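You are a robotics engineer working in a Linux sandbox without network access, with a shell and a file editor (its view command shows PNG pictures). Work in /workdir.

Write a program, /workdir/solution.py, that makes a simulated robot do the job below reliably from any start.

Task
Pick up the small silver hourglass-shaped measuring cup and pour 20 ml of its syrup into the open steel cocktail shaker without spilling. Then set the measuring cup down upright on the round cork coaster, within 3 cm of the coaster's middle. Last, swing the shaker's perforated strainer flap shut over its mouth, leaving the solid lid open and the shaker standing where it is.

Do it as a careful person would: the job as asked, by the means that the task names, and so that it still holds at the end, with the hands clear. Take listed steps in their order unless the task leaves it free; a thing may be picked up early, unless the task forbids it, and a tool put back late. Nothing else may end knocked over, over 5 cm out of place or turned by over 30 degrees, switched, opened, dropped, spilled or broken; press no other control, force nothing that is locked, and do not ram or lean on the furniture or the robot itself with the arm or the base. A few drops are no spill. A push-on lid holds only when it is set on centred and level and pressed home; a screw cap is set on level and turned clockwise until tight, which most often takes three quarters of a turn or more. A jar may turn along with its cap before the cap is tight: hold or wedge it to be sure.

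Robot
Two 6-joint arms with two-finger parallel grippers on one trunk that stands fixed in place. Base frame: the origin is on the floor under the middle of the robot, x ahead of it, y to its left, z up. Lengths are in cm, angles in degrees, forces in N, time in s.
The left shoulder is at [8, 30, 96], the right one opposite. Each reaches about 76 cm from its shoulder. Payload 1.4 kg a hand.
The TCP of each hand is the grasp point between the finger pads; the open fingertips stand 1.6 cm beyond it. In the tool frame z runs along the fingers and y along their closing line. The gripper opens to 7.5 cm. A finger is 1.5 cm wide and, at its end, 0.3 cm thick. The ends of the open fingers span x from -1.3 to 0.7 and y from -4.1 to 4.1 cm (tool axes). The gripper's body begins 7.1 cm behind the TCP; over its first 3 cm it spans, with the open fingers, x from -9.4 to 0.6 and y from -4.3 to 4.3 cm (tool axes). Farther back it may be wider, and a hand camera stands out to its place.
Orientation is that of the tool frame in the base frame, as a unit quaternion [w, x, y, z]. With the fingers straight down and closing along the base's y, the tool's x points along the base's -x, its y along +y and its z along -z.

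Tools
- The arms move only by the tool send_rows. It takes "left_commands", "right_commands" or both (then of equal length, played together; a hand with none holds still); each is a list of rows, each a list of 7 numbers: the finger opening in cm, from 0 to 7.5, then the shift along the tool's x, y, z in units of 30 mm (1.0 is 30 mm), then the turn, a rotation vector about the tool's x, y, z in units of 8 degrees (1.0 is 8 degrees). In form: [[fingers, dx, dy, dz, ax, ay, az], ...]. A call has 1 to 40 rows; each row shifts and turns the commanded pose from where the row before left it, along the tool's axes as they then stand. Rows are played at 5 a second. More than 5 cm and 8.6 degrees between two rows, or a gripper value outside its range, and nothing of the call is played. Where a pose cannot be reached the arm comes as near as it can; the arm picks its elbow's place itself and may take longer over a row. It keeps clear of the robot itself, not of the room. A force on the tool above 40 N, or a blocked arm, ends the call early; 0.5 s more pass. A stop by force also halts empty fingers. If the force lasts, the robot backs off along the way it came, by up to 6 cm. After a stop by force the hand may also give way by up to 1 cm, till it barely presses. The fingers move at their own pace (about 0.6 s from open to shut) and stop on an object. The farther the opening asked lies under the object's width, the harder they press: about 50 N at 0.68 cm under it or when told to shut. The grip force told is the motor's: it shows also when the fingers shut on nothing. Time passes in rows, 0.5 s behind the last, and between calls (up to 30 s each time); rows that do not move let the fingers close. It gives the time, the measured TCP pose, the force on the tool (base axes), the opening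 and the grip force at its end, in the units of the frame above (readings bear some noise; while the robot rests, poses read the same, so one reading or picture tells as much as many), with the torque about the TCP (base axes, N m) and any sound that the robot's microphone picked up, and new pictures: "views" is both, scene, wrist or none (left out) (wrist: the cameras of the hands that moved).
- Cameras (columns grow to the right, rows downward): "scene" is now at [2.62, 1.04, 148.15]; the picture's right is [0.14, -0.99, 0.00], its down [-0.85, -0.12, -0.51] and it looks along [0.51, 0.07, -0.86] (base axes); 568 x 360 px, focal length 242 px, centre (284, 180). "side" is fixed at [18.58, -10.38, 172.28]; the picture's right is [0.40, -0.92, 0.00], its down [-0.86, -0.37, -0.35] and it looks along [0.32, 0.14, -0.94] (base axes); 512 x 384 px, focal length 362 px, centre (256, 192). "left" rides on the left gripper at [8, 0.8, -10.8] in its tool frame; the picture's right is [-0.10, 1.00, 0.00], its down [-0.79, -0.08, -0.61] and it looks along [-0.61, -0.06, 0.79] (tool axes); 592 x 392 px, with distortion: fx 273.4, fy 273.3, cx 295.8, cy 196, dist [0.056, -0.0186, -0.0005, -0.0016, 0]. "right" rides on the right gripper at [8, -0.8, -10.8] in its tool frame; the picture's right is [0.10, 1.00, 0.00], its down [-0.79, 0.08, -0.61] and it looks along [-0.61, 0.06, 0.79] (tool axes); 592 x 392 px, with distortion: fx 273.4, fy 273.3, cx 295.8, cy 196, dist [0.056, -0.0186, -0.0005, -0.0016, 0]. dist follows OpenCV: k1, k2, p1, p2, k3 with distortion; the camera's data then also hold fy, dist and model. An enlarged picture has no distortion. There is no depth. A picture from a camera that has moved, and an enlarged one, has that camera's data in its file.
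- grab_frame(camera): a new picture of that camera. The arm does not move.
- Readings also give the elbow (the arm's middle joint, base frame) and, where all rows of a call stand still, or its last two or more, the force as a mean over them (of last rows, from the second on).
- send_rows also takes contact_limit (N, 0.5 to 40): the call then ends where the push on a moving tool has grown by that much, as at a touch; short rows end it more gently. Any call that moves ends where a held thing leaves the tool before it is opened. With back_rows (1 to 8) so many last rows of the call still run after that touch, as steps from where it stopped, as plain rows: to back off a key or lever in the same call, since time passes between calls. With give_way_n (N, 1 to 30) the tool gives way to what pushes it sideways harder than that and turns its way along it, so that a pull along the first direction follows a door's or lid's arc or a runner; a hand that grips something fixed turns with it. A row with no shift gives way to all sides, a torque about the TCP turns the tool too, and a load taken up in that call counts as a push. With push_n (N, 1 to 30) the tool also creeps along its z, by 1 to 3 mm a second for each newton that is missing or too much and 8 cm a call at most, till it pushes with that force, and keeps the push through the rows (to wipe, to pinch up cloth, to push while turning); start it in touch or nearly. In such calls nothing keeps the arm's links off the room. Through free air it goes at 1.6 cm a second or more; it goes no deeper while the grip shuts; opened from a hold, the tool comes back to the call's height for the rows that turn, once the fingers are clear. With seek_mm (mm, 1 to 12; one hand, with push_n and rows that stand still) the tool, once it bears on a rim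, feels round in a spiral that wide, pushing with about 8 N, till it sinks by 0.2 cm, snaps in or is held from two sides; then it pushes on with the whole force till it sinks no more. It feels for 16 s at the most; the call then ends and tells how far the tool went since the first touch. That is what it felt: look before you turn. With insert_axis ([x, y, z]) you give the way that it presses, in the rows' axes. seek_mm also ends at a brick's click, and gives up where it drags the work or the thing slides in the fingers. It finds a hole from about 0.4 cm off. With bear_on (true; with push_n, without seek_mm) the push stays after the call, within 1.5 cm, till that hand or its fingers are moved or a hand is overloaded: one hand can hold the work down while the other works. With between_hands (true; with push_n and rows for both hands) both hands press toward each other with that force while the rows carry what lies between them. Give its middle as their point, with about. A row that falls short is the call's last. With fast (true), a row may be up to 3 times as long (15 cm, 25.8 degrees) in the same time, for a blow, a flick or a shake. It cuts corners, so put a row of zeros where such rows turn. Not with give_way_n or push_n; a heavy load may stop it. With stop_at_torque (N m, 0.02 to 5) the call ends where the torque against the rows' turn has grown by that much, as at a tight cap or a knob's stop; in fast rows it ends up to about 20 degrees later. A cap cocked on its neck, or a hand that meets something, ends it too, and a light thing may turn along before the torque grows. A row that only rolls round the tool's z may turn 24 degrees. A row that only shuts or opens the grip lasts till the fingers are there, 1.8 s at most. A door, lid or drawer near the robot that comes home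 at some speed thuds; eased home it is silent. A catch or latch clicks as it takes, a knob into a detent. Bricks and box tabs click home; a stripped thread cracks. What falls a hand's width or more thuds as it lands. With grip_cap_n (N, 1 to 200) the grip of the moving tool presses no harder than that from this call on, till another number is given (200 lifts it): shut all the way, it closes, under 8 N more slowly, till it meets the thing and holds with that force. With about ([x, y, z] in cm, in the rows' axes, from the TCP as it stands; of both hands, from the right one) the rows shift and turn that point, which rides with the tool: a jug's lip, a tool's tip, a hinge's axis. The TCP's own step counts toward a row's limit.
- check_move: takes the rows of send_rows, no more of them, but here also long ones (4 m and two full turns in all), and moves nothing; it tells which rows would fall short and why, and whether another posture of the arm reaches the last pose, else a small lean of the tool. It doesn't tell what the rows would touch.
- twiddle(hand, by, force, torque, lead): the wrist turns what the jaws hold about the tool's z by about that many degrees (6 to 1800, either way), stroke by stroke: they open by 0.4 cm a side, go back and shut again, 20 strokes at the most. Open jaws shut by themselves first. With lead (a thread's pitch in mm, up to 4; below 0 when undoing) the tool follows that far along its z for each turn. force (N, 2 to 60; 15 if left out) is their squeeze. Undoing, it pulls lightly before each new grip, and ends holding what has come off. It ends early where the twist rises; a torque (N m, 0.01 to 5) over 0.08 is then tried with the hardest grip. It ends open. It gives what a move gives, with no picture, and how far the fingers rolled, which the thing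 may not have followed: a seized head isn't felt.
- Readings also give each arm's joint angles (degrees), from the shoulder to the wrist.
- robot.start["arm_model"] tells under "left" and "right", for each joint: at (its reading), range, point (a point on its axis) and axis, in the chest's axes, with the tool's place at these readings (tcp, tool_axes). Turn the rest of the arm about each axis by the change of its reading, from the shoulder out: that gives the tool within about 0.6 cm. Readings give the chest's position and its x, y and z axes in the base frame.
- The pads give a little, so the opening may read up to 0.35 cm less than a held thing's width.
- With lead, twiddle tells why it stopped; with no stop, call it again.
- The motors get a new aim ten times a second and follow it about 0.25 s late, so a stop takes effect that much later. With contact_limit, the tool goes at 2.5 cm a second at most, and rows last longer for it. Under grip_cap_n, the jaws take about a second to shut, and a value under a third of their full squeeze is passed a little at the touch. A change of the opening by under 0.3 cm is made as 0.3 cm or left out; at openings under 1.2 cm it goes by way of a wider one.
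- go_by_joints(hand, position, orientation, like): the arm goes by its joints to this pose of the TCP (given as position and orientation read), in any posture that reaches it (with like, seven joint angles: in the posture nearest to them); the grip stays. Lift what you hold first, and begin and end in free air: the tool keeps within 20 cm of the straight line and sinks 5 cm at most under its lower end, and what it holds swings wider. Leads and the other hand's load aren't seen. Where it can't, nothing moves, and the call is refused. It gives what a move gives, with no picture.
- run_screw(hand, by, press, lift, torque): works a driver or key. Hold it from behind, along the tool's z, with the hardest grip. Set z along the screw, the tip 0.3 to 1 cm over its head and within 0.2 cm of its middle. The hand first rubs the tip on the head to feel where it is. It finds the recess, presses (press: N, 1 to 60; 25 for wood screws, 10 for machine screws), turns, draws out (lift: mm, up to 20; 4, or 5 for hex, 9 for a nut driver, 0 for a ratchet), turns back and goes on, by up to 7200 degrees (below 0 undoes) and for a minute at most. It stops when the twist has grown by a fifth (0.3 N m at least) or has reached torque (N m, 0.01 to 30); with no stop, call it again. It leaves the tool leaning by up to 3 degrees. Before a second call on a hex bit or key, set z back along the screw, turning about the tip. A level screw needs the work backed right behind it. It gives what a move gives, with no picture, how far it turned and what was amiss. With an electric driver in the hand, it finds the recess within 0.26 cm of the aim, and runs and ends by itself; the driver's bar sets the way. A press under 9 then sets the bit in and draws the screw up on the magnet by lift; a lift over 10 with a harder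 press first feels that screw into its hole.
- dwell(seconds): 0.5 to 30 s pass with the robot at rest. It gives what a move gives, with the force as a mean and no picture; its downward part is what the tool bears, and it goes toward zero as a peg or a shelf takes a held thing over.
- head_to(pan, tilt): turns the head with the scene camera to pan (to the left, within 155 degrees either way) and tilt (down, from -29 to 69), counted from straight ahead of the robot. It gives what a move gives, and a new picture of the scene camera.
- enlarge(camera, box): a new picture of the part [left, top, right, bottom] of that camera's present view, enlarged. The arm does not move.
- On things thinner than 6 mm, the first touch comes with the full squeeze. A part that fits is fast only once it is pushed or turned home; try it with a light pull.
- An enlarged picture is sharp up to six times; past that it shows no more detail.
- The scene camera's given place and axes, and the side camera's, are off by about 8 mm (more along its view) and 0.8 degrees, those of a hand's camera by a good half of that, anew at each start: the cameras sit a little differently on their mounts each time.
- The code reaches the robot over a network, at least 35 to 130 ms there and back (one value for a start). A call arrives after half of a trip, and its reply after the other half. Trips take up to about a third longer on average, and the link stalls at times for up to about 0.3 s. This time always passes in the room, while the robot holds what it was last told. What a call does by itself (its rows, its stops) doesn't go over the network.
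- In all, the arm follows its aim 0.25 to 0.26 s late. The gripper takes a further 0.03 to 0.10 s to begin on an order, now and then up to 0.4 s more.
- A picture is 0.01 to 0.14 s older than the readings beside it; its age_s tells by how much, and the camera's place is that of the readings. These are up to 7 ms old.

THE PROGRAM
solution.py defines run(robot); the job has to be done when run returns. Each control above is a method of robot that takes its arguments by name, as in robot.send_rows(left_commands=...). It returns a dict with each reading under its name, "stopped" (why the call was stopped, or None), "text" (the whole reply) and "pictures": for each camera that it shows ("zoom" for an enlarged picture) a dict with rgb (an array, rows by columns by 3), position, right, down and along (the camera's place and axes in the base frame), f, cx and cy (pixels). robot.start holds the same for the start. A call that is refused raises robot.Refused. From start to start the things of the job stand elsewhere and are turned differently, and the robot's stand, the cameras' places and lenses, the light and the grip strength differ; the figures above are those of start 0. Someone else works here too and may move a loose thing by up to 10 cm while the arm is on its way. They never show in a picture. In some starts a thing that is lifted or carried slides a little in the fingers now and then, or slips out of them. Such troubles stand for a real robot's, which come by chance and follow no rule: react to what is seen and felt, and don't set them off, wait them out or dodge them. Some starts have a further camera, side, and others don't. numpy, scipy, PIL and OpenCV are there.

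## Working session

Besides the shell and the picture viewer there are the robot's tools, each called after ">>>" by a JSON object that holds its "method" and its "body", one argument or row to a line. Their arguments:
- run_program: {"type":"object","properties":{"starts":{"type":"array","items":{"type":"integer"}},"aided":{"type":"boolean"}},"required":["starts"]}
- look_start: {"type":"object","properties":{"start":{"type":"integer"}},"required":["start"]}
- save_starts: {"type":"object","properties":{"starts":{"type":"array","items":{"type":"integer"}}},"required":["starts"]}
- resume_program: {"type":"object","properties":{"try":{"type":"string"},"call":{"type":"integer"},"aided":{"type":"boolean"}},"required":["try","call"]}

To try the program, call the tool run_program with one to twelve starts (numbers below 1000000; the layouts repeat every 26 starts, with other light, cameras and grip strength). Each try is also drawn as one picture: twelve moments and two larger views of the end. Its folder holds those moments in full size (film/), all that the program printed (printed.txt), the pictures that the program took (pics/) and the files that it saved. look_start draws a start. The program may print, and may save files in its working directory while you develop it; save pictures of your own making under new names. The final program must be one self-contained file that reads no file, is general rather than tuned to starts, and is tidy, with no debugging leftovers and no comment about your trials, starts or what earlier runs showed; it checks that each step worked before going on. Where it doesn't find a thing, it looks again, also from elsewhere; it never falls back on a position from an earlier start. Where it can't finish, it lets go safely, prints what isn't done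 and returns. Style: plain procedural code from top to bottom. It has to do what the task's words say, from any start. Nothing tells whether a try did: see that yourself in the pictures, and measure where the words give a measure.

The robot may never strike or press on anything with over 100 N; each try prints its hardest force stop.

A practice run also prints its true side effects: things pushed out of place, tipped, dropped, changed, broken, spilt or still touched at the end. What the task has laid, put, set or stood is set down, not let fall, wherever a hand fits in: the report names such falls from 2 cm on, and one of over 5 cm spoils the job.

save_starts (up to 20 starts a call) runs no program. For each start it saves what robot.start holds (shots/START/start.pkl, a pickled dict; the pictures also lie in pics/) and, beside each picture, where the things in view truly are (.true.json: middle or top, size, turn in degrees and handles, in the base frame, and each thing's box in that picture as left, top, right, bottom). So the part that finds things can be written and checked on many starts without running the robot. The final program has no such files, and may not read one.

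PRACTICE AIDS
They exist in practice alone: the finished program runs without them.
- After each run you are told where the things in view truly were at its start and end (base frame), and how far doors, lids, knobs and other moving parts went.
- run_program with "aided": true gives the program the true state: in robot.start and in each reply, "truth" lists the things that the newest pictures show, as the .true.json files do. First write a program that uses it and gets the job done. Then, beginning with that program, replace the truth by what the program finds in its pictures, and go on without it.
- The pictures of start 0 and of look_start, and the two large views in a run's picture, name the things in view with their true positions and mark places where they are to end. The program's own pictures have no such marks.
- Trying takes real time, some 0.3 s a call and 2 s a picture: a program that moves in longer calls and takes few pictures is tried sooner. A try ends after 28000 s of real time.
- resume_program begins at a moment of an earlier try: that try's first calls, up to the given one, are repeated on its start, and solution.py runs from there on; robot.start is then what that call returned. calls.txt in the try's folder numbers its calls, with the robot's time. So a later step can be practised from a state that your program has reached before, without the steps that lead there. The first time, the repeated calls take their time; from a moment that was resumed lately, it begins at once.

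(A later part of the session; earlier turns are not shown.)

```bash
cd /workdir && cat parts/00_head.py && cat parts/60_plan.py && cat final.sh
```

```text
"""Pour 20 ml from the measuring cup into the shaker, set the cup on the coaster, shut the strainer flap.

Lengths are in cm and angles in degrees. Poses are pairs (position, axes).
"""
from functools import partial

import cv2
import numpy as np
from scipy.ndimage import grey_erosion, map_coordinates, minimum_filter
from scipy.spatial.transform import Rotation

FORWARD, LEFT, UP = np.eye(3)
ORIGIN = np.zeros(3), np.eye(3)
SIDE = {"left": 1, "right": -1}
OTHER = {"left": "right", "right": "left"}
DOSE = 20.0

# The measuring cup: outer radius over height.
CUP_Z = [0.0, 3.35, 3.55, 8.8]
CUP_R = [1.86, 0.885, 0.885, 2.17]
CUP_HEIGHT = CUP_Z[-1]
# Two ways to hold it: the TCP in the cup's frame, the fingers' pitch and their opening on it. By the rim it can be taken
# anywhere. Round the waist it is held more safely, but the hand's camera then has to hang past the worktop's edge.
RIM = (0.4, 0.0, 4.1), 37.0, 4.05
WAIST = (1.3, 0.0, 2.3), 20.0, 3.45
GRIP_FORCE = 45
LOST_WIDTH = 1.2
# The hand's way from a standing cup, as (back, up); the yaws that it may have there; the heights at which it may carry.
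STAND_OFF = (0, 2.5), (4.5, 3.0), (9.0, 5.0)
YAWS = np.arange(-120, 121, 10)
LIFTS = np.arange(2.2, 28, 5)
HOVER = 1.8
CARRY_STEPS = np.array(list(np.ndindex(3, 3, 3, 3))) - 1
CARRY_EFFORT = 0.15 * np.linalg.norm(CARRY_STEPS * [1, 1, 1, 0.5], axis=1)
# The syrup in ml at levels in the cup, and how much of it the cup keeps at tilts.
LEVELS = [3.7, 4.5, 5.0, 5.5, 6.0, 6.5, 7.0, 7.5, 8.0, 8.5]
VOLUMES = [0.0, 2.3, 4.2, 6.6, 9.5, 12.9, 16.8, 21.4, 26.6, 32.5]
KEPT = [0.0, 1.7, 5.2, 10.3, 17.2]
KEPT_TILTS = [84, 76, 69, 60, 45]
POUR_TILTS = np.array([0.0, 18, 30, 42, 54, 66, 78])

# The shaker. Azimuths count from the strainer's hinge.
SHAKER_RADIUS = 3.4
SHAKER_HEIGHT = 15.8
HINGE_RADIUS = 4.2
HANDLE_AZIMUTH = 50.0
LID_AZIMUTH = 100.0
FLAP_OPEN = 102.0
# A flap's radius, its disc's and its tab's offset from the hinge, the tab's half width and where it begins.
STRAINER_SHAPE = 3.14, -0.24, 0.18, 0.8, 8.0
LID_SHAPE = 3.45, 0.17, 0.45, 1.03, 7.6
# The handle's blocks: outer radius, half width, lower and upper end.
HANDLE_BLOCKS = (6.55, 2.0, -SHAKER_HEIGHT, -6.05), (6.05, 1.65, -6.05, -1.1)
# Where a fingertip may push the strainer: the distance from the hinge, the offset along it, and a cost for the risk of missing.
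PUSH_SPOTS = np.array([(4.2, 0, 0), (5.8, 0, 0.02), (4.4, -1.6, 0.03), (4.4, 1.6, 0.03), (7.2, 0, 0.08),
                       (8.3, 0, 0.15), (8.6, -0.35, 0.3), (8.6, 0.35, 0.3)])

COASTER_RADIUS = 5.0
COASTER_HEIGHT = 0.6
TOP_HALF = (27.0, 23.0)
TOP_HEIGHT = 72.0
# For each thing: its origin's height over the top, the height and radius of a ball round it, and the least quality of a fit.
THINGS = {"shaker": (SHAKER_HEIGHT, -3.0, 14.5, 0.4), "coaster": (COASTER_HEIGHT, 0.0, 7.5, 0.55),
          "cup": (0.0, 4.4, 7.0, 0.5), "glass": (0.0, 3.0, 6.5, 0.53)}
CLOSE_QUALITY = {"shaker": 0.27, "cup": 0.42}
LOOK_ALIKE = {"cup": "glass", "glass": "cup"}
MOVED = 2.0

# The arms.
UPPER_ARM = 26.4
FOREARM = 25.23
LINK = 7.38
FOREARM_SLANT = 13.7
WRIST_TO_TCP = np.array([4.34, 0.0, 16.7])
# The arm counts as a chain of balls. One of them is the wrist's motor, which stands out along the wrist's axis.
ARM_RADIUS = 4.5
WRIST_MOTOR = 6.2
# The errors of the joints' readings go together so that they turn the tool but hardly shift it. These are the left arm's,
# for each degree by which its parked tool is turned about x, y and z.
ERROR_PATTERN = np.array([(-0.46, -0.25, 0.24, -0.49, -0.9, -0.19), (0.03, 0.5, -0.81, 1.24, -0.35, 0.14),
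                          (-0.15, -0.36, 0.44, -0.67, -0.27, -1.19)])
FINGER_EDGES = [
    (0.84, -3.97, 0.78, 0.82, -4.37, -1.37), (0.85, -4.44, -1.67, 0.86, -6.0, -5.42),
    (0.93, -5.88, -6.37, 0.91, -4.28, -6.35), (0.75, -3.66, 0.27, 0.84, -3.99, -5.72),
    (-1.99, -3.87, 0.23, -5.23, -3.93, -4.24), (0.56, -6.01, -6.41, -1.24, -6.02, -6.4),
    (0.11, -2.99, -7.17, 0.1, -0.29, -7.15), (0.85, 3.95, 0.78, 0.81, 4.38, -1.37),
    (0.83, 4.47, -1.65, 0.8, 6.04, -5.4), (0.81, 0.78, -6.51, 0.81, 4.07, -6.49),
    (0.77, 3.64, 0.27, 0.84, 3.99, -5.72), (-2.19, 3.83, 0.12, -4.31, 3.91, -2.86)]


class Trouble(Exception):
    """A step has not worked."""


# ---------------------------------------------------------------- planning


def wanted_grip(way):
    """The tool's pose in the cup's frame."""
    return np.array(way[0]), tool_axes(0, way[1])


def grip_of(cup):
    """The tool's pose in the cup's frame, from the cup's pose in the tool frame."""
    grip = inverse(cup)
    return compose((np.zeros(3), turn(-azimuth_of(grip[1][:, 2]) * UP)), grip)


def beside(foot, grip, yaw, back=0.0, up=0.0):
    """The tool's pose at a standing cup, drawn back and raised. To ease the wrist, it pitches down as it draws back."""
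    return compose(foot, compose((np.zeros(3), turn(yaw * UP)), (grip[0] + [-back, 0, up], turn(back * LEFT) @ grip[1])))


def stand_ratings(hand, scene, place, grip):
    """The merit of taking or leaving the cup at a place, for each of the YAWS."""
    poses = [beside((place, np.eye(3)), grip, yaw, *offset) for yaw in YAWS for offset in ((0, 0), *STAND_OFF, (0, 7))]
    rating = merit(hand, poses, scene, hand_points(7.5), (1.2, 5.0), ("cup", "top")).reshape(len(YAWS), -1).min(1)
    return 0.9 * rating + 0.1 * np.convolve(np.maximum(rating, -1), np.ones(5) / 5, "same")


def plan_stand(hand, scene, place, grip):
    """The merit and the yaw of the best way to take or leave the cup at a place."""
    rating = stand_ratings(hand, scene, place, grip)
    return rating.max(), YAWS[rating.argmax()]


def top_spots(scene):
    """Rows and columns of places on the worktop."""
    rows, columns = span(TOP_HALF[0] - 5, 3.5), span(TOP_HALF[1] - 5, 3.5)
    return placed(scene["top"], grid(rows, columns, [0.0])).reshape(len(rows), len(columns), 3)


def off_coaster(scene, spots):
    return np.linalg.norm(spots - scene["coaster"][0], axis=-1) > COASTER_RADIUS + 4


def in_the_open(scene, spots):
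    """Which places on the worktop are away from the things and in the head's view."""
    to_head = unit(scene["view"]["position"] - spots)
    sightlines = np.array([spots + height * UP + distance * to_head for height, distance in grid([2, 8], np.arange(0, 30, 2))])
    shown = outside_things(sightlines, scene, ("top", "cup")).min(0) > 1.8
    return shown & (outside_things(spots + 3 * UP, scene, ("top", "cup")) > 5)


def nearest(spots, place):
    return np.unravel_index(np.linalg.norm(spots - place, axis=-1).argmin(), spots.shape[:-1])


def carry_costs(hand, scene, place):
    """The cost of carrying the cup by its rim to or from a place, for each of the top's spots, the LIFTS and the YAWS."""
    spots, grip = top_spots(scene), wanted_grip(RIM)
    turned = [beside(ORIGIN, grip, yaw, 0, lift) for lift in LIFTS for yaw in YAWS]
    poses = [shifted(pose, spot) for spot in spots.reshape(-1, 3) for pose in turned]
    rating = merit(hand, poses, scene, hand_points(RIM[2], inverse(grip)), (1.5, 6.0), ("cup", "top"))
    toll = cost_of(rating).reshape(*spots.shape[:2], len(LIFTS), len(YAWS)) + 0.4 * np.arange(len(LIFTS))[:, None] ** 0.5
    total = np.full(toll.shape, np.inf)
    total[nearest(spots, place)][0] = 3 * cost_of(stand_ratings(hand, scene, place, grip))
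    for _ in range(30):
        total = np.minimum(total, toll + grey_erosion(total, structure=-CARRY_EFFORT.reshape(3, 3, 3, 3), mode="nearest"))
    return total


def plan_carry(hand, scene, start, goal):
    """The cost and the stops, as (place, lift, yaw), of the best way to carry the cup by its rim, low over the top."""
    spots, total = top_spots(scene), carry_costs(hand, scene, goal)
    costs = total[nearest(spots, start)][0] + 3 * cost_of(stand_ratings(hand, scene, start, wanted_grip(RIM)))
    states = [(*nearest(spots, start), 0, costs.argmin())]
    while True:
        nearby = np.clip(states[-1] + CARRY_STEPS, 0, np.array(total.shape) - 1)
        onward = total[tuple(nearby.T)] + CARRY_EFFORT
        if onward.min() >= total[states[-1]]:
            break
        states.append(tuple(nearby[onward.argmin()]))
    stops = [(spots[state[:2]], LIFTS[state[2]], YAWS[state[3]]) for state in states]
    return costs.min(), [(start, *stops[0][1:]), *stops[1:-1], (goal, *stops[-1][1:])]


def edge_spots(hand, scene, grip, place):
    """Costs, spots and yaws, the best first, for a hand to take or leave the cup by its waist, on its way from or to a place.

    Far spots cost more, since the head doesn't see deep into the cup there.
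    """
    spots = top_spots(scene)
    carrying, options = {other: carry_costs(other, scene, place)[:, :, 0] for other in SIDE}, []
    for index in map(tuple, np.argwhere(off_coaster(scene, spots) & in_the_open(scene, spots))):
        rating, yaw = plan_stand(hand, scene, spots[index], grip)
        if rating > -0.1:
            onward = [carrying[other][index] + 3 * cost_of(stand_ratings(other, scene, spots[index], wanted_grip(RIM))) for other in SIDE]
            slant = angle_between(scene["view"]["position"] - spots[index], UP)
            options.append((12 * cost_of(rating) + np.min(onward) + 0.8 * max(slant - 36, 0), spots[index], yaw))
    return sorted(options, key=lambda option: option[0])


def best_spot(options):
    if not options:
        raise Trouble("there is no room for the cup near the worktop's edge")
    LOG("edge", *min(options, key=lambda option: option[0]))
    return min(options, key=lambda option: option[0])[1:]


def pouring(shaker, grip, yaw, side, short, tilt, height):
    """The tool's pose with the cup tipped toward one side of the hand, over the shaker's mouth or short of its middle.

    The syrup clings to the cup's wall, most of all at first, and so falls a little behind the lip.
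    """
    way = yaw + side
    R = turn(tilt * heading(way + 90)) @ turn(yaw * UP)
    ahead, short = np.interp(tilt, [40, 60], [0.7, 0.2]), short + np.interp(tilt, POUR_TILTS[:3], [2.0, 0.5, 0.0])
    lip = height * UP + ahead * heading(way) - short * heading(yaw)
    foot = lip - R @ (CUP_R[-1] * heading(side) + CUP_HEIGHT * UP)
    return compose((shaker[0], leaning_to(shaker[1][:, 2])), compose((foot, R), grip))


def stream_merit(grip, side, tilt=0.0):
    """Below 0 if the syrup would run onto a finger from this tilt on, up to 1 if it falls well clear."""
    lip, down = CUP_R[-1] * heading(side) + CUP_HEIGHT * UP, -UP @ turn(max(tilt, 26) * heading(side + 90))
    x, y, z = placed(inverse(grip), lip + np.arange(0, 10, 0.25)[:, None] * down).T
    thick, back = finger_shape(z)
    return min(outside_both(0.8 * (back - x), np.abs(y) - (WAIST[2] + 0.3 + thick) / 2).min() / 0.65, 1)


def plan_pour(hand, scene, grip):
    """The merit of the best way to pour, low and to the side, as (yaw, side, short, heights at POUR_TILTS)."""
    facing = azimuth_of(scene["shaker"][0] - shoulder_of(hand))
    options = grid(facing + span(60, 10), [-90, -80, -70, -60, -50, 50, 60, 70, 80, 90], [0, 1.0])
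    heights = np.arange(5.0, 18.1, 1.0)
    poses = [pouring(scene["shaker"], grip, *option, tilt, 0) for tilt in POUR_TILTS for option in options]
    poses = [shifted(pose, height * UP) for height in heights for pose in poses]
    rating = merit(hand, poses, scene, hand_points(WAIST[2], inverse(grip)), (1.0, 3.0), ("cup",))
    rating = np.minimum(rating.reshape(len(heights), len(POUR_TILTS), -1), [stream_merit(grip, side) for side in options[:, 1]])
    rating[:, 1:] = np.minimum(rating[:, 1:], np.pad(rating, ((0, 1), (0, 0), (0, 0)), "edge")[1:, :-1])
    cost = cost_of(rating) + 0.02 * heights[:, None, None] * np.sign(POUR_TILTS - 1)[:, None]
    for t in range(len(POUR_TILTS) - 2, -1, -1):
        cost[:, t] += minimum_filter(cost[:, t + 1], (3, 1), mode="nearest")
    total = cost[:, 0] + 0.006 * np.abs(np.abs(options[:, 1]) - 90) + 0.25 * options[:, 2]
    h, k = np.unravel_index(total.argmin(), total.shape)
    steps = [h]
    for t in range(1, len(POUR_TILTS)):
        steps.append(min(np.clip(steps[-1] + np.array([0, -1, 1]), 0, len(heights) - 1), key=lambda h: cost[h, t, k]))
    return min(rating[h, t, k] for t, h in enumerate(steps)), (*options[k], heights[steps])


def plan_view(arm, scene, target, pitches, near):
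    """A pose close to another, or pitched down from it, from which the hand's camera sees the target points well."""
    view = masked(moved_camera(arm["view"], arm["seat"]), ORIGIN, in_the_way(arm))
    rays = ray_of(view, grid([0.22, 0.5, 0.78], [0.17, 0.3, 0.45]) * size_of(view))
    spots = np.vstack([view["position"] + distance * rays for distance in (17, 21, 26, 32)])
    across = heading(azimuth_of(near[1][:, 2]) + 90)
    axes = [turn(yaw * UP) @ turn(pitch * across) @ near[1] for yaw in span(60, 15) for pitch in pitches]
    poses = [(target.mean(0) - R @ spot, R) for R in axes for spot in spots]
    seen = np.array([placed(inverse(pose), target) for pose in poses])
    shown = in_view(view, seen, 25).mean(1)
    away = [np.linalg.norm(p - near[0]) + np.linalg.norm(turn_between(R, near[1])) / 4 for p, R in poses]
    rating = merit(arm["hand"], poses, scene, hand_points(arm["width"], arm["cup"]), (2.0, 6.0))
    k = (np.minimum(rating, 0.5 + 0.3 * rating) + 2 * np.minimum(rating, 0) + 1.5 * shown - 0.012 * np.array(away)).argmax()
    if rating[k] < 0:
        raise Trouble("the hand finds no place to look from")
    return poses[k]


def plan_clearing(hand, scene, pose):
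    """A pose in free air, from which the shut fingers come straight to a pose near the shaker."""
    back = -pose[1][:, 2]
    ways = unit(grid([0, 0.5, 1], [0, 1], [-1, 0, 1])[3:] @ np.array([UP, back, unit(np.cross(UP, back))]))
    poses = [shifted(pose, way * distance) for way in ways for distance in (1.5, 3, 4.5, 6)]
    cost = cost_of(merit(hand, poses, scene, hand_points(0), (0.3, 3.5)))
    return poses[4 * cost.reshape(-1, 4).sum(1).argmin() + 3]


def best_route(arm, scene, routes):
    """The merit, the waypoints and the poses of the best of some ways from where the hand is. Tight ends are excused."""
    start = arm["pose"]
    paths = [sum((between(a, b, 2.0, 9.0) for a, b in zip([start] + route, route)), []) for route in routes]
    rating = merit(arm["hand"], [start] + sum(paths, []), scene, hand_points(arm["width"], arm["cup"]), (1.2, 5.5))
    parts = np.split(rating[1:], np.cumsum([len(path) for path in paths])[:-1])
    for part in parts:
        steps = np.arange(len(part))
        excuse = np.maximum(np.interp(steps, [2, 7], [-rating[0], 0]), np.interp(steps[::-1], [2, 7], [-part[-1], 0]))
        part[:] = np.maximum(part, np.minimum(part + excuse, 0))
    k = np.argmax([3 * part.min() - 0.1 * (1 - part).sum() - 0.02 * len(part) for part in parts])
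    return parts[k].min(), routes[k], paths[k]


def plan_route(arm, scene, goal):
    """The best way to a goal: straight, over the things or past the robot's chest. A poor one is bent till it is better."""
    start, hand, chance = arm["pose"], arm["hand"], np.random.default_rng(len(scene["mishaps"]))

    def aside(pose, height, back):
        return shifted(pose, max(height - pose[0][2], 0) * UP - back * heading(azimuth_of(pose[0] - shoulder_of(hand))))

    def bent(pose):
        twist = chance.normal(0, 8, 3) * (UP if arm["cup"] is not None else 1)
        return pose[0] + chance.normal(0, 3, 3), turn(twist) @ pose[1]

    routes = [[aside(start, height, first), aside(goal, height, second), goal]
              for height, first, second in grid([0, 88, 94, 100, 106], [0, 7, 14], [0, 7, 14])]
    halfway = start[1] @ turn(turn_between(start[1], goal[1]) / 2)
    for hub in grid([34, 42], SIDE[hand] * np.array([-10, 2, 14, 26]), [96, 103, 110]):
        routes.append([aside(start, start[0][2] + 4, 0), (hub, halfway), aside(goal, goal[0][2] + 4, 0), goal])
    rating, route, path = best_route(arm, scene, routes)
    for _ in range(5):
        if rating < 0:
            routes = [[bent(pose) if chance.random() < 0.6 else pose for pose in route[:-1]] + [goal] for _ in range(50)]
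            rating, route, path = best_route(arm, scene, [route] + routes)
    return rating, route, path


def pushing(shaker, R, spots, opening):
    """For shut fingers with axes R: the TCP places at which they touch the strainer from outside, at spots on it."""
    hinge, up, normal, axis = flap_frame(0, opening)
    origin, F = compose(shaker, (hinge, np.stack([up, axis, normal], 1)))
    tip = np.array([0.2, 0, 1.5])
    fingers = (finger_points(0, 0.4)[np.abs(finger_points(0, 0.4)[:, 2]) < 3.4] - tip) @ R.transpose(0, 2, 1) @ F
    u, s, w = np.moveaxis(fingers[:, None] + spots[:, None], -1, 0)
    on_tab = (np.abs(u - 8.2) < 1.3) & (np.abs(s) < 0.9)
    lift = np.where(on_tab, 0.25 - w, np.where(np.hypot(u - HINGE_RADIUS, s) < 3.2, -w, -9)).max(-1)
    return (origin + (spots + lift[..., None] * UP) @ F.T - (R @ tip)[:, None]).reshape(-1, 3), F[:, 2]


def push_costs(hand, scene, R, opening):
    """For each of the axes at each of the PUSH_SPOTS: the places and costs of touching the strainer, and of standing off it."""
    axes, now = np.repeat(R, len(PUSH_SPOTS), 0), dict(scene, opening=opening)
    touching, normal = pushing(scene["shaker"], R, PUSH_SPOTS * [1, 1, 0], opening)
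    hooking = axes[:, :, 2] @ normal
    slant = np.minimum((0.9 - hooking) / 0.7, (opening / 40 - 0.1 - hooking) / 0.5)
    places = touching, touching + 1.7 * unit(normal - np.maximum(hooking, 0)[:, None] * axes[:, :, 2])
    usable, costs = slant > -0.1, []
    for p in places:
        poses, rating = list(zip(p[usable], axes[usable])), np.full(len(p), -3.0)
        if poses:
            rating[usable] = np.minimum(merit(hand, poses, now, body_points(), (0.3, 2.8)),
                                        merit(hand, poses, now, finger_points(0), (0.3, 2.8), ("strainer", "tin")))
        usable = rating > -0.3
        costs.append(cost_of(np.minimum(rating, slant)) + np.tile(PUSH_SPOTS[:, 2], len(R)))
    return places, costs


def plan_push(hand, scene):
    """The cost and the poses of the best stroke toward shutting the strainer; the first and last stand off it.

    The hand may turn a little from stop to stop. The stroke ends early where starting afresh is easier than going on.
    """
    facing = azimuth_of(scene["shaker"][0] - shoulder_of(hand))
    ranges = facing + span(60, 10), [7, 11, 16, 22, 29, 37, 46, 56, 67], span(75, 25)
    R = np.array([tool_axes(*angles) for angles in grid(*ranges)])
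    shape = (*map(len, ranges), len(PUSH_SPOTS))
    stops = [push_costs(hand, scene, R, angle) for angle in np.linspace(scene["opening"], 0, int(scene["opening"] / 11) + 2)]
    touch, off = np.moveaxis(np.reshape([costs for _, costs in stops], (len(stops), 2, *shape)), 1, 0)
    changes = grid([-1, 0, 1], [-1, 0, 1], [-1, 0, 1], [0])
    effort = 0.05 * np.abs(changes).sum(1)
    going_on, ending = [np.full(shape, np.inf)], [touch[-1] + off[-1]]
    for k in range(len(stops) - 2, -1, -1):
        rest = np.minimum(going_on[0], ending[0])
        going_on.insert(0, touch[k] + grey_erosion(rest, structure=-effort.reshape(3, 3, 3, 1), mode="nearest"))
        ending.insert(0, touch[k] + off[k] + 1.0 + (off[k] + going_on[0]).min())
    total = off[0] + going_on[0]
    states = [np.unravel_index(total.argmin(), shape)]
    for k in range(1, len(stops)):
        nearby = np.clip(states[-1] + changes, 0, np.array(shape) - 1)
        states.append(tuple(nearby[(np.minimum(going_on[k], ending[k])[tuple(nearby.T)] + effort).argmin()]))
        if ending[k][states[-1]] < going_on[k][states[-1]]:
            break
    picks = [np.ravel_multi_index(state, shape) for state in states]
    visits = [(0, 1)] + [(k, 0) for k in range(len(picks))] + [(len(picks) - 1, 1)]
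    poses = [(stops[k][0][standing_off][picks[k]], R[picks[k] // len(PUSH_SPOTS)]) for k, standing_off in visits]
    global DBG; DBG=(np.array([-np.log(1e-9+stops[k][1][o][picks[k]]-PUSH_SPOTS[states[k][3],2])/5 for k,o in visits]),[''.join('%x'%x for x in s) for s in states])
    return total.min(), poses, scene["opening"] * (1 - (len(picks) - 1) / (len(stops) - 1))


#!/bin/bash
# clean build: parts without logging
cd /workdir; cat parts/*.py | grep -v '^ *LOG(' | grep -v '^ *global DBG' > solution.py; python3 -m py_compile solution.py; grep -n "LOG\|DBG" solution.py; wc -l solution.py
```

```bash
cd /workdir && cat parts/40_model.py && cat parts/50_survey.py
```

```text
# ---------------------------------------------------------------- reach and clearance


def shoulder_of(hand):
    return np.array([6.0, 30.0 * SIDE[hand], 96.0])


def posture(hand, p, R, wrist_error=0.0):
    """For tool poses: the room left to the joints' limits (degrees) and points along the arm."""
    wrist = p - R @ WRIST_TO_TCP
    out = unit((wrist - shoulder_of(hand)) * [1, 1, 0])
    left = np.cross(UP, out)
    z = R[:, :, 2]
    link = np.arctan2((z * out).sum(1), z[:, 2]) % (2 * np.pi)
    swing = np.degrees(np.arcsin(np.clip((z * left).sum(1), -1, 1)))
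    roll = np.degrees(np.arctan2((R[:, :, 0] * left).sum(1), (R[:, :, 1] * left).sum(1)))
    knuckle = wrist - LINK * (np.sin(link)[:, None] * out + np.cos(link)[:, None] * UP)
    shoulder = shoulder_of(hand) + 2 * out
    far, high = ((knuckle - shoulder) * out).sum(1), (knuckle - shoulder)[:, 2]
    length = np.hypot(far, high)
    bend = np.arccos(np.clip((length ** 2 - UPPER_ARM ** 2 - FOREARM ** 2) / (2 * UPPER_ARM * FOREARM), -1, 1))
    lean = np.arctan2(far, high) - np.arctan2(FOREARM * np.sin(bend), UPPER_ARM + FOREARM * np.cos(bend))
    elbow = shoulder + UPPER_ARM * (np.sin(lean)[:, None] * out + np.cos(lean)[:, None] * UP)
    nod = np.degrees(link - lean - bend) - FOREARM_SLANT - wrist_error
    spare = np.min([7 * (UPPER_ARM + FOREARM - 0.3 - length), 150 - np.degrees(bend), 86 - np.abs(nod), 80 - np.abs(swing),
                    114 - np.abs(roll)], 0)
    motor = wrist + WRIST_MOTOR * unit(np.cross(z, left))
    joints = [wrist, knuckle, motor] + [knuckle + (elbow - knuckle) * t for t in (0.25, 0.5, 0.75, 1.0)]
    return spare, np.stack(joints, 1)


def finger_shape(z):
    """A finger's thickness and the x of its upper edge, along the tool's z."""
    return np.interp(z, [-6.0, -1.4, 1.5], [2.3, 0.62, 0.3]), np.interp(z, [-6.0, -4.2, 0.2, 1.5], [-9.0, -5.2, -2.0, -1.3])


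def finger_points(width, step=1.5):
    """Points along the edges of both fingers, in the tool frame."""
    z = np.arange(1.5, -6.1, -step)
    thick, back = finger_shape(z)
    edges = (0.8 + 0 * z, thick), ((back + 0.8) / 2, 0.8 * thick), (back, 0.2 + 0.25 * thick)
    return np.vstack([np.stack([x, s * (width / 2 + y), z], 1) for s in (-1, 1) for x, y in edges])


def body_points():
    """Points on the hull of the gripper's body and its camera, in the tool frame."""
    body = grid([-9.4, -6.1, -2.7], [-4.3, -1.5, 1.5, 4.3], [-7.1, -10.1])
    underside = grid([0.8], np.linspace(-4.3, 4.3, 6), [-6.4, -8.3, -10.1])
    motor = grid([-7.0, -1.7], [-2.3, 2.3], [-13.0])
    stalk = [(x, 0, -12.3) for x in (1.0, 3.5, 6.0)]
    camera = grid([8.0, 10.6], [-2.0, 2.0], [-11.0, -13.8])
    return np.vstack([body, underside, motor, stalk, camera])


def cup_points(pose, heights=(0, 6.0, CUP_HEIGHT)):
    """Points on the hull of the measuring cup."""
    return placed(pose, np.vstack([ring(z * UP, np.interp(z, CUP_Z, CUP_R), 1.3)[0] for z in heights]))


def hand_points(width, cup=None):
    """The hull of a hand and of the cup that it may hold."""
    return np.vstack([finger_points(width), body_points()] + ([] if cup is None else [cup_points(cup)]))


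def outside_both(a, b):
    """Distance from a solid, given the distances along two of its independent directions."""
    return np.hypot(np.maximum(a, 0), np.maximum(b, 0)) + np.minimum(np.maximum(a, b), 0)


def outside_column(P, foot, radius, height):
    x, y, z = np.moveaxis(P - foot, -1, 0)
    return outside_both(np.hypot(x, y) - radius, np.abs(z - height / 2) - height / 2)


def outside_flap(Q, azimuth, opening, radius, dome):
    hinge, up, normal, axis = flap_frame(azimuth, opening)
    u, s, w = ((Q - hinge) @ direction for direction in (up, axis, normal))
    off_centre = np.hypot(u - HINGE_RADIUS, s)
    disc = outside_both(off_centre - radius, np.maximum(-0.3 - w, w - 0.3 - dome * np.maximum(1 - off_centre ** 2 / radius ** 2, 0)))
    tab = outside_both(outside_both(np.abs(u - 8.2) - 1.2, np.abs(s) - 1.0), np.abs(w - 0.3) - 0.2)
    return np.minimum(disc, tab)


def outside_things(P, scene, ignore):
    """Distance of points from the furniture, the wall and its switch, the robot's deck and the things.

    With the top ignored, only what reaches below it has to keep away from its edges.
    """
    u, v, z = np.moveaxis(placed(inverse(scene["top"]), P), -1, 0)
    Q, foot = placed(inverse(scene["shaker"]), P), -SHAKER_HEIGHT * UP
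    off_edge = outside_both(np.abs(u) - TOP_HALF[0], np.abs(v) - TOP_HALF[1])
    gaps = [np.where(z < 0.3, off_edge, 99) if "top" in ignore else outside_both(off_edge, z), outside_both(off_edge - 4, z + 6),
            27 - u, np.maximum(v + 22.5, 19 - u), np.maximum(v + 31, np.maximum(-27 - u, z - 15.5)),
            np.maximum(P[..., 0] - 16, P[..., 2] - 89), outside_flap(Q, LID_AZIMUTH, FLAP_OPEN, 3.5, 1.2)]
    if "tin" not in ignore:
        gaps.append(outside_column(Q, foot, SHAKER_RADIUS, SHAKER_HEIGHT))
        gaps.append(outside_column(Q, foot + 5 * heading(HANDLE_AZIMUTH), 2.1, SHAKER_HEIGHT - 0.8))
    if "strainer" not in ignore:
        gaps.append(outside_flap(Q, 0, scene["opening"], 3.2, 0))
    if "glass" in scene:
        gaps.append(outside_column(P, scene["glass"][0], 2.7, 6))
    if "cup" in scene and "cup" not in ignore:
        gaps.append(outside_column(P, scene["cup"][0], CUP_R[-1], CUP_HEIGHT))
    return np.min(gaps, 0)


def merit(hand, poses, scene, points, gaps, ignore=()):
    """For each tool pose: below 0 if it is out of reach or too close to something, up to 1 if it is comfortable.

    Gaps are the least and the wanted clearance. Poses like those at which the hand has had trouble count for less.
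    """
    p, R = (np.array(x) for x in zip(*poses))
    spare, joints = posture(hand, p, R, scene.get(hand + " wrist error", 0.0))
    rating = np.minimum(spare / 15, 1)
    near = np.flatnonzero(rating > -0.3)
    for part in np.array_split(near, len(near) // 500 + 1):
        P = p[part, None] + points @ R[part].transpose(0, 2, 1)
        off_robot = np.minimum(outside_column(P, parked(OTHER[hand])[0] - 2 * UP, 10, 32),
                               outside_column(P, shoulder_of(hand) - 10 * UP, 7, 17))
        gap = np.minimum(np.minimum(outside_things(P, scene, ignore), off_robot).min(1),
                         outside_things(joints[part], scene, ignore).min(1) - ARM_RADIUS)
        rating[part] = np.minimum(rating[part], (gap - gaps[0]) / (gaps[1] - gaps[0]))
    for where, (place, axes) in scene["mishaps"]:
        rating[(where == hand) & (rating > 0) & (np.linalg.norm(p - place, axis=1) < 8) & (R[:, :, 2] @ axes[:, 2] > 0.96)] /= 2
    return np.where(spare / 15 > -0.3, rating, rating - 5)


def cost_of(rating):
    return np.exp(-5 * np.maximum(rating, -3))


def parked(hand):
    """Out of the head's view, with the hand's camera toward the worktop."""
    return np.array([30.0, 35.0 * SIDE[hand], 96.0]), tool_axes(-40 * SIDE[hand], 55)


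# ---------------------------------------------------------------- looking


def standing(scene):
    return [name for name in THINGS if name in scene]


def ball(centre, radius):
    return centre + radius * unit(grid([-1.0, 0, 1], [-1.0, 0, 1], [-1.0, 1]))


def round_about(name, place, more=0.0):
    middle, radius = THINGS[name][1:3]
    return ball(place + middle * UP, radius + more)


def enlarged(robot, camera, view, points):
    """An enlarged picture of the part of a camera's view that holds the points."""
    size, u = size_of(view), project(view, points)
    low, high = np.clip(u.min(0), 0, size), np.clip(u.max(0), 0, size)
    half = size / 2 * np.clip(((high - low) / size).max(), 1 / 6, 1)
    middle = np.clip((low + high) / 2, half, size - half)
    box = [int(round(v)) for v in (*(middle - half), *(middle + half))]
    return dict(robot.enlarge(camera=camera, box=box)["pictures"]["zoom"])


def turn_head(robot, direction):
    tilt = np.clip(angle_between(direction, UP) - 90, -25, 68)
    return dict(robot.head_to(pan=float(azimuth_of(direction)), tilt=float(tilt))["pictures"]["scene"])


def head_picture(robot, scene, points):
    """An enlarged picture of the head's camera, with its offset from the hands' readings allowed for."""
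    pic = enlarged(robot, "scene", scene["view"], points - scene["offset"])
    return moved_camera(pic, (scene["offset"], np.eye(3)))


def hand_picture(robot, arm, points):
    """An enlarged picture of a hand's camera, with its seat allowed for."""
    seated = compose(arm["pose"], arm["seat"])
    pic = enlarged(robot, arm["hand"], moved_camera(arm["view"], seated), points)
    return moved_camera(pic, compose(seated, inverse(arm["read"])))


def masked(pic, pose, parts):
    """A picture with the pixels marked that these parts of a hand and its load cover."""
    mask = np.zeros(pic["rgb"].shape[:2], np.uint8)
    for points in parts:
        pixels = np.clip(project(pic, placed(pose, points)), -9e3, 9e3)
        cv2.fillConvexPoly(mask, cv2.convexHull(np.int32(pixels)), 1)
    return dict(pic, mask=cv2.dilate(mask, np.ones((7, 7), np.uint8)))


def in_the_way(arm):
    """The parts of a hand and its load that show in its camera; the gripper's body comes first."""
    load = [] if arm["cup"] is None else [cup_points(arm["cup"], heights) for heights in (CUP_Z[:2], CUP_Z[2:])]
    return [body_points()[:42], *np.split(finger_points(arm["width"]), 2), *load]


def cork_pixels(pic):
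    rgb = cv2.GaussianBlur(pic["rgb"].astype(np.float32), (0, 0), 1.2) + 20
    yellow = (np.minimum(rgb[..., 0], rgb[..., 1]) - rgb[..., 2]) / rgb.sum(2)
    return np.uint8(yellow - np.median(yellow) > 0.052)


def fit_cork(pic, place):
    """The coaster's middle near a place, from its colour in a close view, and how well the colour matches its shape."""
    steps, pixels, fits = span(12, 0.15), cork_pixels(pic), []
    plane = grid(steps, steps, [0.0]).reshape(len(steps), len(steps), 3)
    disc = np.float32(np.linalg.norm(plane, axis=2) < COASTER_RADIUS)
    for rise in span(0.9, 0.1):
        points = place + plane + rise * UP
        shown = in_view(pic, points)
        cork = shown & (sample(pixels, project(pic, points)) > 0)
        both, expected = (cv2.filter2D(np.float32(a), -1, disc, borderType=cv2.BORDER_CONSTANT) for a in (cork, shown))
        match = both / (expected + cork.sum() - both + 60) - 0.01 * rise ** 2
        fits.append((points.reshape(-1, 3)[match.argmax()], match.max()))
    return best_fit(fits)


def cork_patches(pic):
    """Where a coaster would lie, for each patch of cork colour; the largest first."""
    _, _, stats, middles = cv2.connectedComponentsWithStats(cork_pixels(pic))
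    rays = [ray_of(pic, middles[k]) for k in np.argsort(-stats[1:, 4])[:3] + 1 if stats[k, 4] > 60]
    return [pic["position"] + ray * (TOP_HEIGHT + COASTER_HEIGHT - pic["position"][2]) / ray[2] for ray in rays if ray[2] < -0.3]


def fit_top(pic, coaster):
    """The pose of the worktop on which the coaster lies, and the quality of the fit."""
    level, guesses = coaster - COASTER_HEIGHT * UP, []
    places = grid(span(TOP_HALF[0] - 2, 1.5), span(TOP_HALF[1] - 2, 1.5), [0.0])
    for yaw in azimuth_of(coaster) + span(100, 4):
        R = turn(yaw * UP)
        P, T = outline_at(pic, top_outline, (level, R))
        scores = edge_scores(pic, P[::2], T[::2], places @ R.T, 3.5)
        guesses.append((scores.max(), (level + R @ places[scores.argmax()], R)))
    guesses.sort(key=lambda guess: -guess[0])
    return best_fit(locate(pic, top_outline, pose, 3, 2, [0.01, 0.01, 3]) for _, pose in guesses[:4])


def find_top(robot):
    """Look round for the coaster and the worktop under it, and begin the scene with that."""
    pan, tilt = robot.start["head pan, tilt"]
    for by_pan, by_tilt in (0, 0), (30, 0), (-30, 0), (0, -20), (60, -10), (-60, -10):
        view = turn_head(robot, tool_axes(pan + by_pan, tilt + by_tilt)[:, 2])
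        for place in cork_patches(view):
            top, quality = fit_top(view, place)
            if quality > 0.5:
                view = turn_head(robot, top[0] * [0.8, 0.8, 1] - view["position"])
                top, _ = locate(enlarged(robot, "scene", view, over_top(top)), top_outline, top, 2, 3, [0.01, 0.01, 3])
                offset = (TOP_HEIGHT - top[0][2]) * UP
                return {"view": view, "offset": offset, "top": shifted(top, offset), "opening": FLAP_OPEN, "mishaps": []}
    raise Trouble("the worktop with the coaster is nowhere to be seen")


def over_top(top):
    return placed(top, grid([-TOP_HALF[0], TOP_HALF[0]], [-TOP_HALF[1], TOP_HALF[1]], [0, 24]))


def likely_places(pic, scene, name):
    """Where on the worktop a thing may stand, the likeliest first. A known one has not gone far."""
    outline, top = tin_outline if name == "shaker" else outline_of(scene, name), scene["top"]
    shifts = grid(span(4.6, 0.45), span(4.6, 0.45), [0.0]) @ top[1].T
    tiles = placed(top, grid(np.arange(-22.5, 23, 9), np.arange(-18, 19, 9), [THINGS[name][0]]))
    scores = np.hstack([edge_scores(pic, *outline_at(pic, outline, (tile, np.eye(3))), shifts, 1.5) for tile in tiles])
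    places = (tiles[:, None] + shifts).reshape(-1, 3)
    if name in scene:
        scores[np.linalg.norm(places - scene[name][0], axis=1) > 15] = -np.inf
    return places[best_few(scores, places, 3, 2 if name in scene else 4)]


def fit_thing(pic, scene, name, place):
    """The pose of an upright thing near a place on the worktop, and the quality of the fit."""
    outline = outline_of(scene, name)
    if name == "shaker":
        shifts, guesses = grid(span(1.8, 0.2), span(1.8, 0.2), [0.0]), []
        for R in (turn(azimuth * UP) for azimuth in range(0, 360, 12)):
            scores = edge_scores(pic, *outline_at(pic, outline, (place, R)), shifts, 2.0)
            guesses.append((scores.max(), (place + shifts[scores.argmax()], R)))
        guesses.sort(key=lambda guess: -guess[0])
        pose, quality = best_fit(refine(pic, outline, pose, [0.01, 0.01, 8]) for _, pose in guesses[:3])
    else:
        pose, quality = locate(pic, outline, (place, np.eye(3)), 1.5, 2.5, [0.01] * 3)
    height = place[2]
    if name == "cup" and "coaster" in scene and np.linalg.norm(place - scene["coaster"][0]) < COASTER_RADIUS:
        height += COASTER_HEIGHT
    ray = outline_at(pic, outline, pose)[0].mean(0) - pic["position"]
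    return shifted(pose, ray * (height - pose[0][2]) / ray[2]), quality


def survey(take, scene, names):
    """Search the worktop for things, in pictures got by take(points). Those that don't show keep their last place.

    Gives for each thing that shows how far it is from there. A new place takes a clearer fit than the old one.
    """
    def moved(name, pose):
        return np.linalg.norm(pose[0] - scene[name][0]) if name in scene else 0.0

    wide, found = take(over_top(scene["top"])), {}
    for name in names:
        best = None, THINGS[name][3]
        for place in likely_places(wide, scene, name):
            pose, quality = fit_thing(take(round_about(name, place)), scene, name, place)
            LOG("survey", name, pose[0], quality)
            if LOOK_ALIKE.get(name) not in scene or np.linalg.norm(pose[0] - scene[LOOK_ALIKE[name]][0]) > 4:
                best = best_fit([best, (pose, quality - 0.07 * (moved(name, pose) > MOVED))])
            if best[1] > THINGS[name][3] + 0.08:
                break
        if best[0] is not None:
            found[name], scene[name] = moved(name, best[0]), best[0]
    return found


def look_over(robot, scene, names, arm=None):
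    """Survey the worktop with the head's camera, blind to the edges of a hand that is over it."""
    def take(points):
        pic = head_picture(robot, scene, points)
        return pic if arm is None else dict(pic, gradient=gradient(masked(pic, arm["pose"], in_the_way(arm))))

    return survey(take, scene, names)


def calibrate(robot, arm, scene):
    """Find the errors of a parked arm's joint readings, from how the scene lies in its camera."""
    hand, tool = arm["hand"], arm["pose"]
    pic = masked(hand_picture(robot, arm, over_top(scene["top"])), tool, in_the_way(arm))
    P, T = joined([outline_at(pic, outline_of(scene, name), scene[name]) for name in ("top", *standing(scene))])
    picks = np.unique(project(pic, P) // 6 @ [1, 1e5], return_index=True)[1]
    picks = picks[(P[picks] - pic["position"]) @ pic["along"] > 5]
    P, T = P[picks], T[picks]
    twists = grid(*[span(13, 1.5)] * 3)
    R = Rotation.from_rotvec(twists, degrees=True).as_matrix()
    p = tool[0] - R @ tool[0]
    scores = agreement(pic, P, T, p[:, None] + P @ R.transpose(0, 2, 1), 3.5)
    pose, quality = best_fit(refine(pic, lambda eye: (P, T), (p[k], R[k]), [3] * 3, (12, 9, 6, 4, 3, 2, 2))
                             for k in best_few(scores, twists, 3.5, 8))
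    LOG("calibrate2", hand, turn_between(pose[1], np.eye(3)), placed(inverse(pose), tool[0]) - tool[0], quality, pic, lambda eye: (P, T), pose)
    if quality > 0.3:
        aim, side = reading_for(arm, arm["aim"]), SIDE[hand]
        twist = turn_between(pose[1], np.eye(3)) * [side, 1, side]
        arm["joint_errors"] += twist @ ERROR_PATTERN * [side, 1, 1, 1, side, side]
        arm["aim"], arm["pose"] = true_pose(arm, aim), true_pose(arm, arm["read"])
    scene[hand + " wrist error"] = arm["joint_errors"][3]


def shift_scene(scene, by):
    scene.update({key: shifted(scene[key], by) for key in ("top", *standing(scene))}, offset=scene["offset"] + by)


def sight(robot, arm, scene, name, reach):
    """Fit a thing in the hand's camera and bring the scene into line with it. False if it doesn't show there.

    The cup's sides count for little in the search: from close by, the reflections along them look like more sides.
    """
    last, outline, fits = scene[name], outline_of(scene, name), []
    pic = masked(hand_picture(robot, arm, round_about(name, last[0], reach - 1.5)), arm["pose"], in_the_way(arm))
    LOG("prior", last, reach, scene["opening"], arm["pose"], arm["read"])
    sought = partial(cup_outline, side_step=0.7) if name == "cup" else outline
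    slack = [4, 4, 3 if name == "shaker" else 0.01]
    for within in (1.5, reach) if reach > 2 else (reach,):
        leans = grid(*[span(within, 4)] * 2) @ [pic["right"], pic["along"]]
        pose, quality = locate(pic, sought, last, within, within, slack, leans, 6 + len(leans))
        quality = (quality + refine(pic, outline, pose, [0.01] * 3, (2,))[1]) / 2
        fits.append((pose, quality - 0.1 * np.linalg.norm(pose[0] - last[0]) / reach))
    pose, quality = best_fit(fits)
    by = pose[0] - last[0]
    LOG("sight", name, by, quality, pic, outline, pose)
    if quality < CLOSE_QUALITY[name] or np.linalg.norm(by) > 1.3 * reach:
        return False
    shift_scene(scene, by)
    scene[name] = pose
    return True


def should_show(arm, scene, name):
    view = masked(moved_camera(arm["view"], compose(arm["pose"], arm["seat"])), arm["pose"], in_the_way(arm))
    return in_view(view, outline_at(view, outline_of(scene, name), scene[name])[0]).mean() > 0.3


def fit_held_cup(pic, tool, way, last):
    """The cup's pose in the fingers, and the quality of the fit. It may have slid and swung, and now and then leans sideways."""
    def outline(eye):
        P, T = cup_outline(eye)
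        free = (np.abs(P[:, 1]) < way[2] / 2) | (P[:, 2] < CUP_Z[1])
        return P[free], T[free]

    def rating(fit):
        pose, quality = fit
        moved = np.linalg.norm(placed(pose, pivot) - placed(last, pivot)) + angle_between(pose[1][:, 2], last[1][:, 2]) / 10
        return quality * len(outline_at(pic, outline, pose)[0]) ** 0.5 * (1 - 0.15 * np.tanh(moved))

    def guess(swing, lean, shifts):
        pose = turned_about(turned_about(wanted, pivot, swing * across), (8.5 if way == RIM else 6.0) * UP, lean * away)
        scores = edge_scores(pic, *outline_at(pic, outline, pose), shifts, 1.5)
        return shifted(pose, shifts[scores.argmax()]), scores.max()

    wanted, last = compose(tool, inverse(wanted_grip(way))), compose(tool, last)
    pivot, swings = (8.5 * UP, span(16, 2)) if way == RIM else (2 * UP, np.arange(-6, 27, 1.5))
    across = tool[1][:, 1]
    upward = unit(np.cross(placed(wanted, CUP_Z[1] * UP) - pic["position"], across))
    away, fits = np.cross(across, upward), [refine(pic, outline, last, [1.5] * 3, (3, 2, 2, 2))]
    near = grid(np.arange(-1.4, 0.45, 0.06), np.arange(-0.4, 0.7, 0.2), span(0.15, 0.075))
    far = grid(np.arange(-4.0, 0.45, 0.09), np.arange(-0.7, 1.5, 0.7), span(0.2, 0.1))
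    for shifts, leans in (near, [0]), (far, span(10, 2)):
        if shifts is near or max(fits, key=rating)[1] < 0.56:
            guesses = [best_fit(guess(swing, lean, shifts @ [upward, away, across]) for lean in leans)[0] for swing in swings]
            fits += [refine(pic, outline, pose, [1.5] * 3, (3, 2, 2, 2)) for pose in guesses]
    return max(fits, key=rating)


def check_grip(robot, arm):
    """Make sure that the cup is between the fingers, and find how it sits there."""
    if arm["width"] < LOST_WIDTH:
        raise Trouble("the cup has slipped out")
    middle = placed(arm["pose"], placed(arm["cup"], 3.8 * UP))
    pic = masked(hand_picture(robot, arm, ball(middle, 6.5)), arm["pose"], in_the_way(arm)[:1])
    LOG("prior", compose(arm["pose"], arm["cup"]), arm["pose"], arm["width"])
    fit, quality = fit_held_cup(pic, arm["pose"], arm["way"], arm["cup"])
    LOG("grip", compose(inverse(arm["pose"]), fit), quality, pic, cup_outline, fit)
    stirred, arm["held_width"] = abs(arm["width"] - arm["held_width"]) > 0.08, arm["width"]
    if quality > CLOSE_QUALITY["cup"]:
        arm["cup"] = compose(inverse(arm["pose"]), fit)
    elif stirred:
        raise Trouble("the cup has shifted in the fingers and doesn't show")
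```

```bash
cd /workdir && ls runs | tail -30 && cat runs/051_start470919/printed.txt && grep -n "TROUBLE" runs/051_start470919/log.txt; cat log.py | head -60
```

```text
046_start959858
046_start966856
046_start978505
047_start277538
047_start283084
047_start357045
047_start434650
047_start470919
047_start522349
047_start553316
047_start557952
047_start778783
047_start782723
047_start818354
047_start963713
048_start470919
049_start7
050_start277538
051_start277538
051_start419034
051_start442344
051_start459912
051_start460924
051_start470919
051_start492525
051_start521394
051_start840481
051_start848457
051_start918921
051_start971615
Poured 21.2 ml of 24.6 ml.
Trouble: the left arm didn't get through: it fell short
Done.
real 1427 s
351:368 TROUBLE the left arm didn't get through: it fell short
import time as _time
_LOG={'n':0,'t':0,'truth':{},'f':None}
def LOG(kind,*a):
    if _LOG['f'] is None: _LOG['f']=open('log.txt','w'); np.set_printoptions(precision=2,suppress=True,linewidth=200)
    a=list(a)
    if kind=='prior': _LOG['prior']=a; return
    if kind=='rows':
        hand,n,r,arm=a; _LOG['t']=r['time']; _LOG['reply']=r
        extra=[l for l in r['text'].split('\n') if 'reach' in l or 'heard' in l]
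        a=[hand[0],n,arm['pose'][0].round(1),'lag',(arm['pose'][0]-arm['aim'][0]).round(1),'lead',arm['lead'][0].round(1),'F',np.array(r[hand+'_contact_force']),'w',r[hand+'_gripper_width'],'ff',r[hand+'_finger_force'],'q',np.array(r[hand+'_joint angles']).round(),r['stopped'] or '',*extra]
    elif len(a)>=3 and isinstance(a[-3],dict) and 'rgb' in a[-3]:
        pic,outline,pose=a[-3:]; _LOG['n']+=1; a=a[:-3]+['lean',np.degrees(pose[1][:2,2]),'#%d'%_LOG['n']]
        im=draw(pic,[(outline_at(pic,outline,pose)[0],(0,255,0))])
        if 'mask' in pic: im[pic['mask']>0,2]=np.minimum(im[pic['mask']>0,2].astype(int)+50,255)
        cv2.imwrite(f"fit{_LOG['n']:02d}_{kind}.jpg",im)
        import pickle,gzip; pickle.dump(({k:v for k,v in pic.items() if isinstance(k,str) and k!='gradient'},pose,_LOG.get('prior'),dict(_LOG['truth']),_LOG.get('reply',{}).get('time')),gzip.open(f"{kind}{_LOG['n']:02d}.pkl.gz",'wb',1))
    f=lambda x: f'{x:.2f}' if isinstance(x,(float,np.floating)) else (f'{x[0]} z{x[1][:,2]}' if isinstance(x,tuple) and len(x)==2 and np.shape(x[1])==(3,3) else str(x))
    print(f"{_LOG['t']:.0f}",kind,*map(f,a),file=_LOG['f'],flush=True)
_run=run
def run(robot):
    enlarge=robot.enlarge
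    def spy(**k):
        r=enlarge(**k)
        for t in r.get('truth',[]): _LOG['truth'][t['name']]=t
        j=truth(r,'jigger')
        if j and k['camera']!='scene': LOG('   true cup',j['centre'],j['tilt'])
        return r
    try: robot.enlarge=spy
    except Exception as e: print('no spy',e)
    t=_time.time(); _run(robot); print('real',round(_time.time()-t),'s')
```

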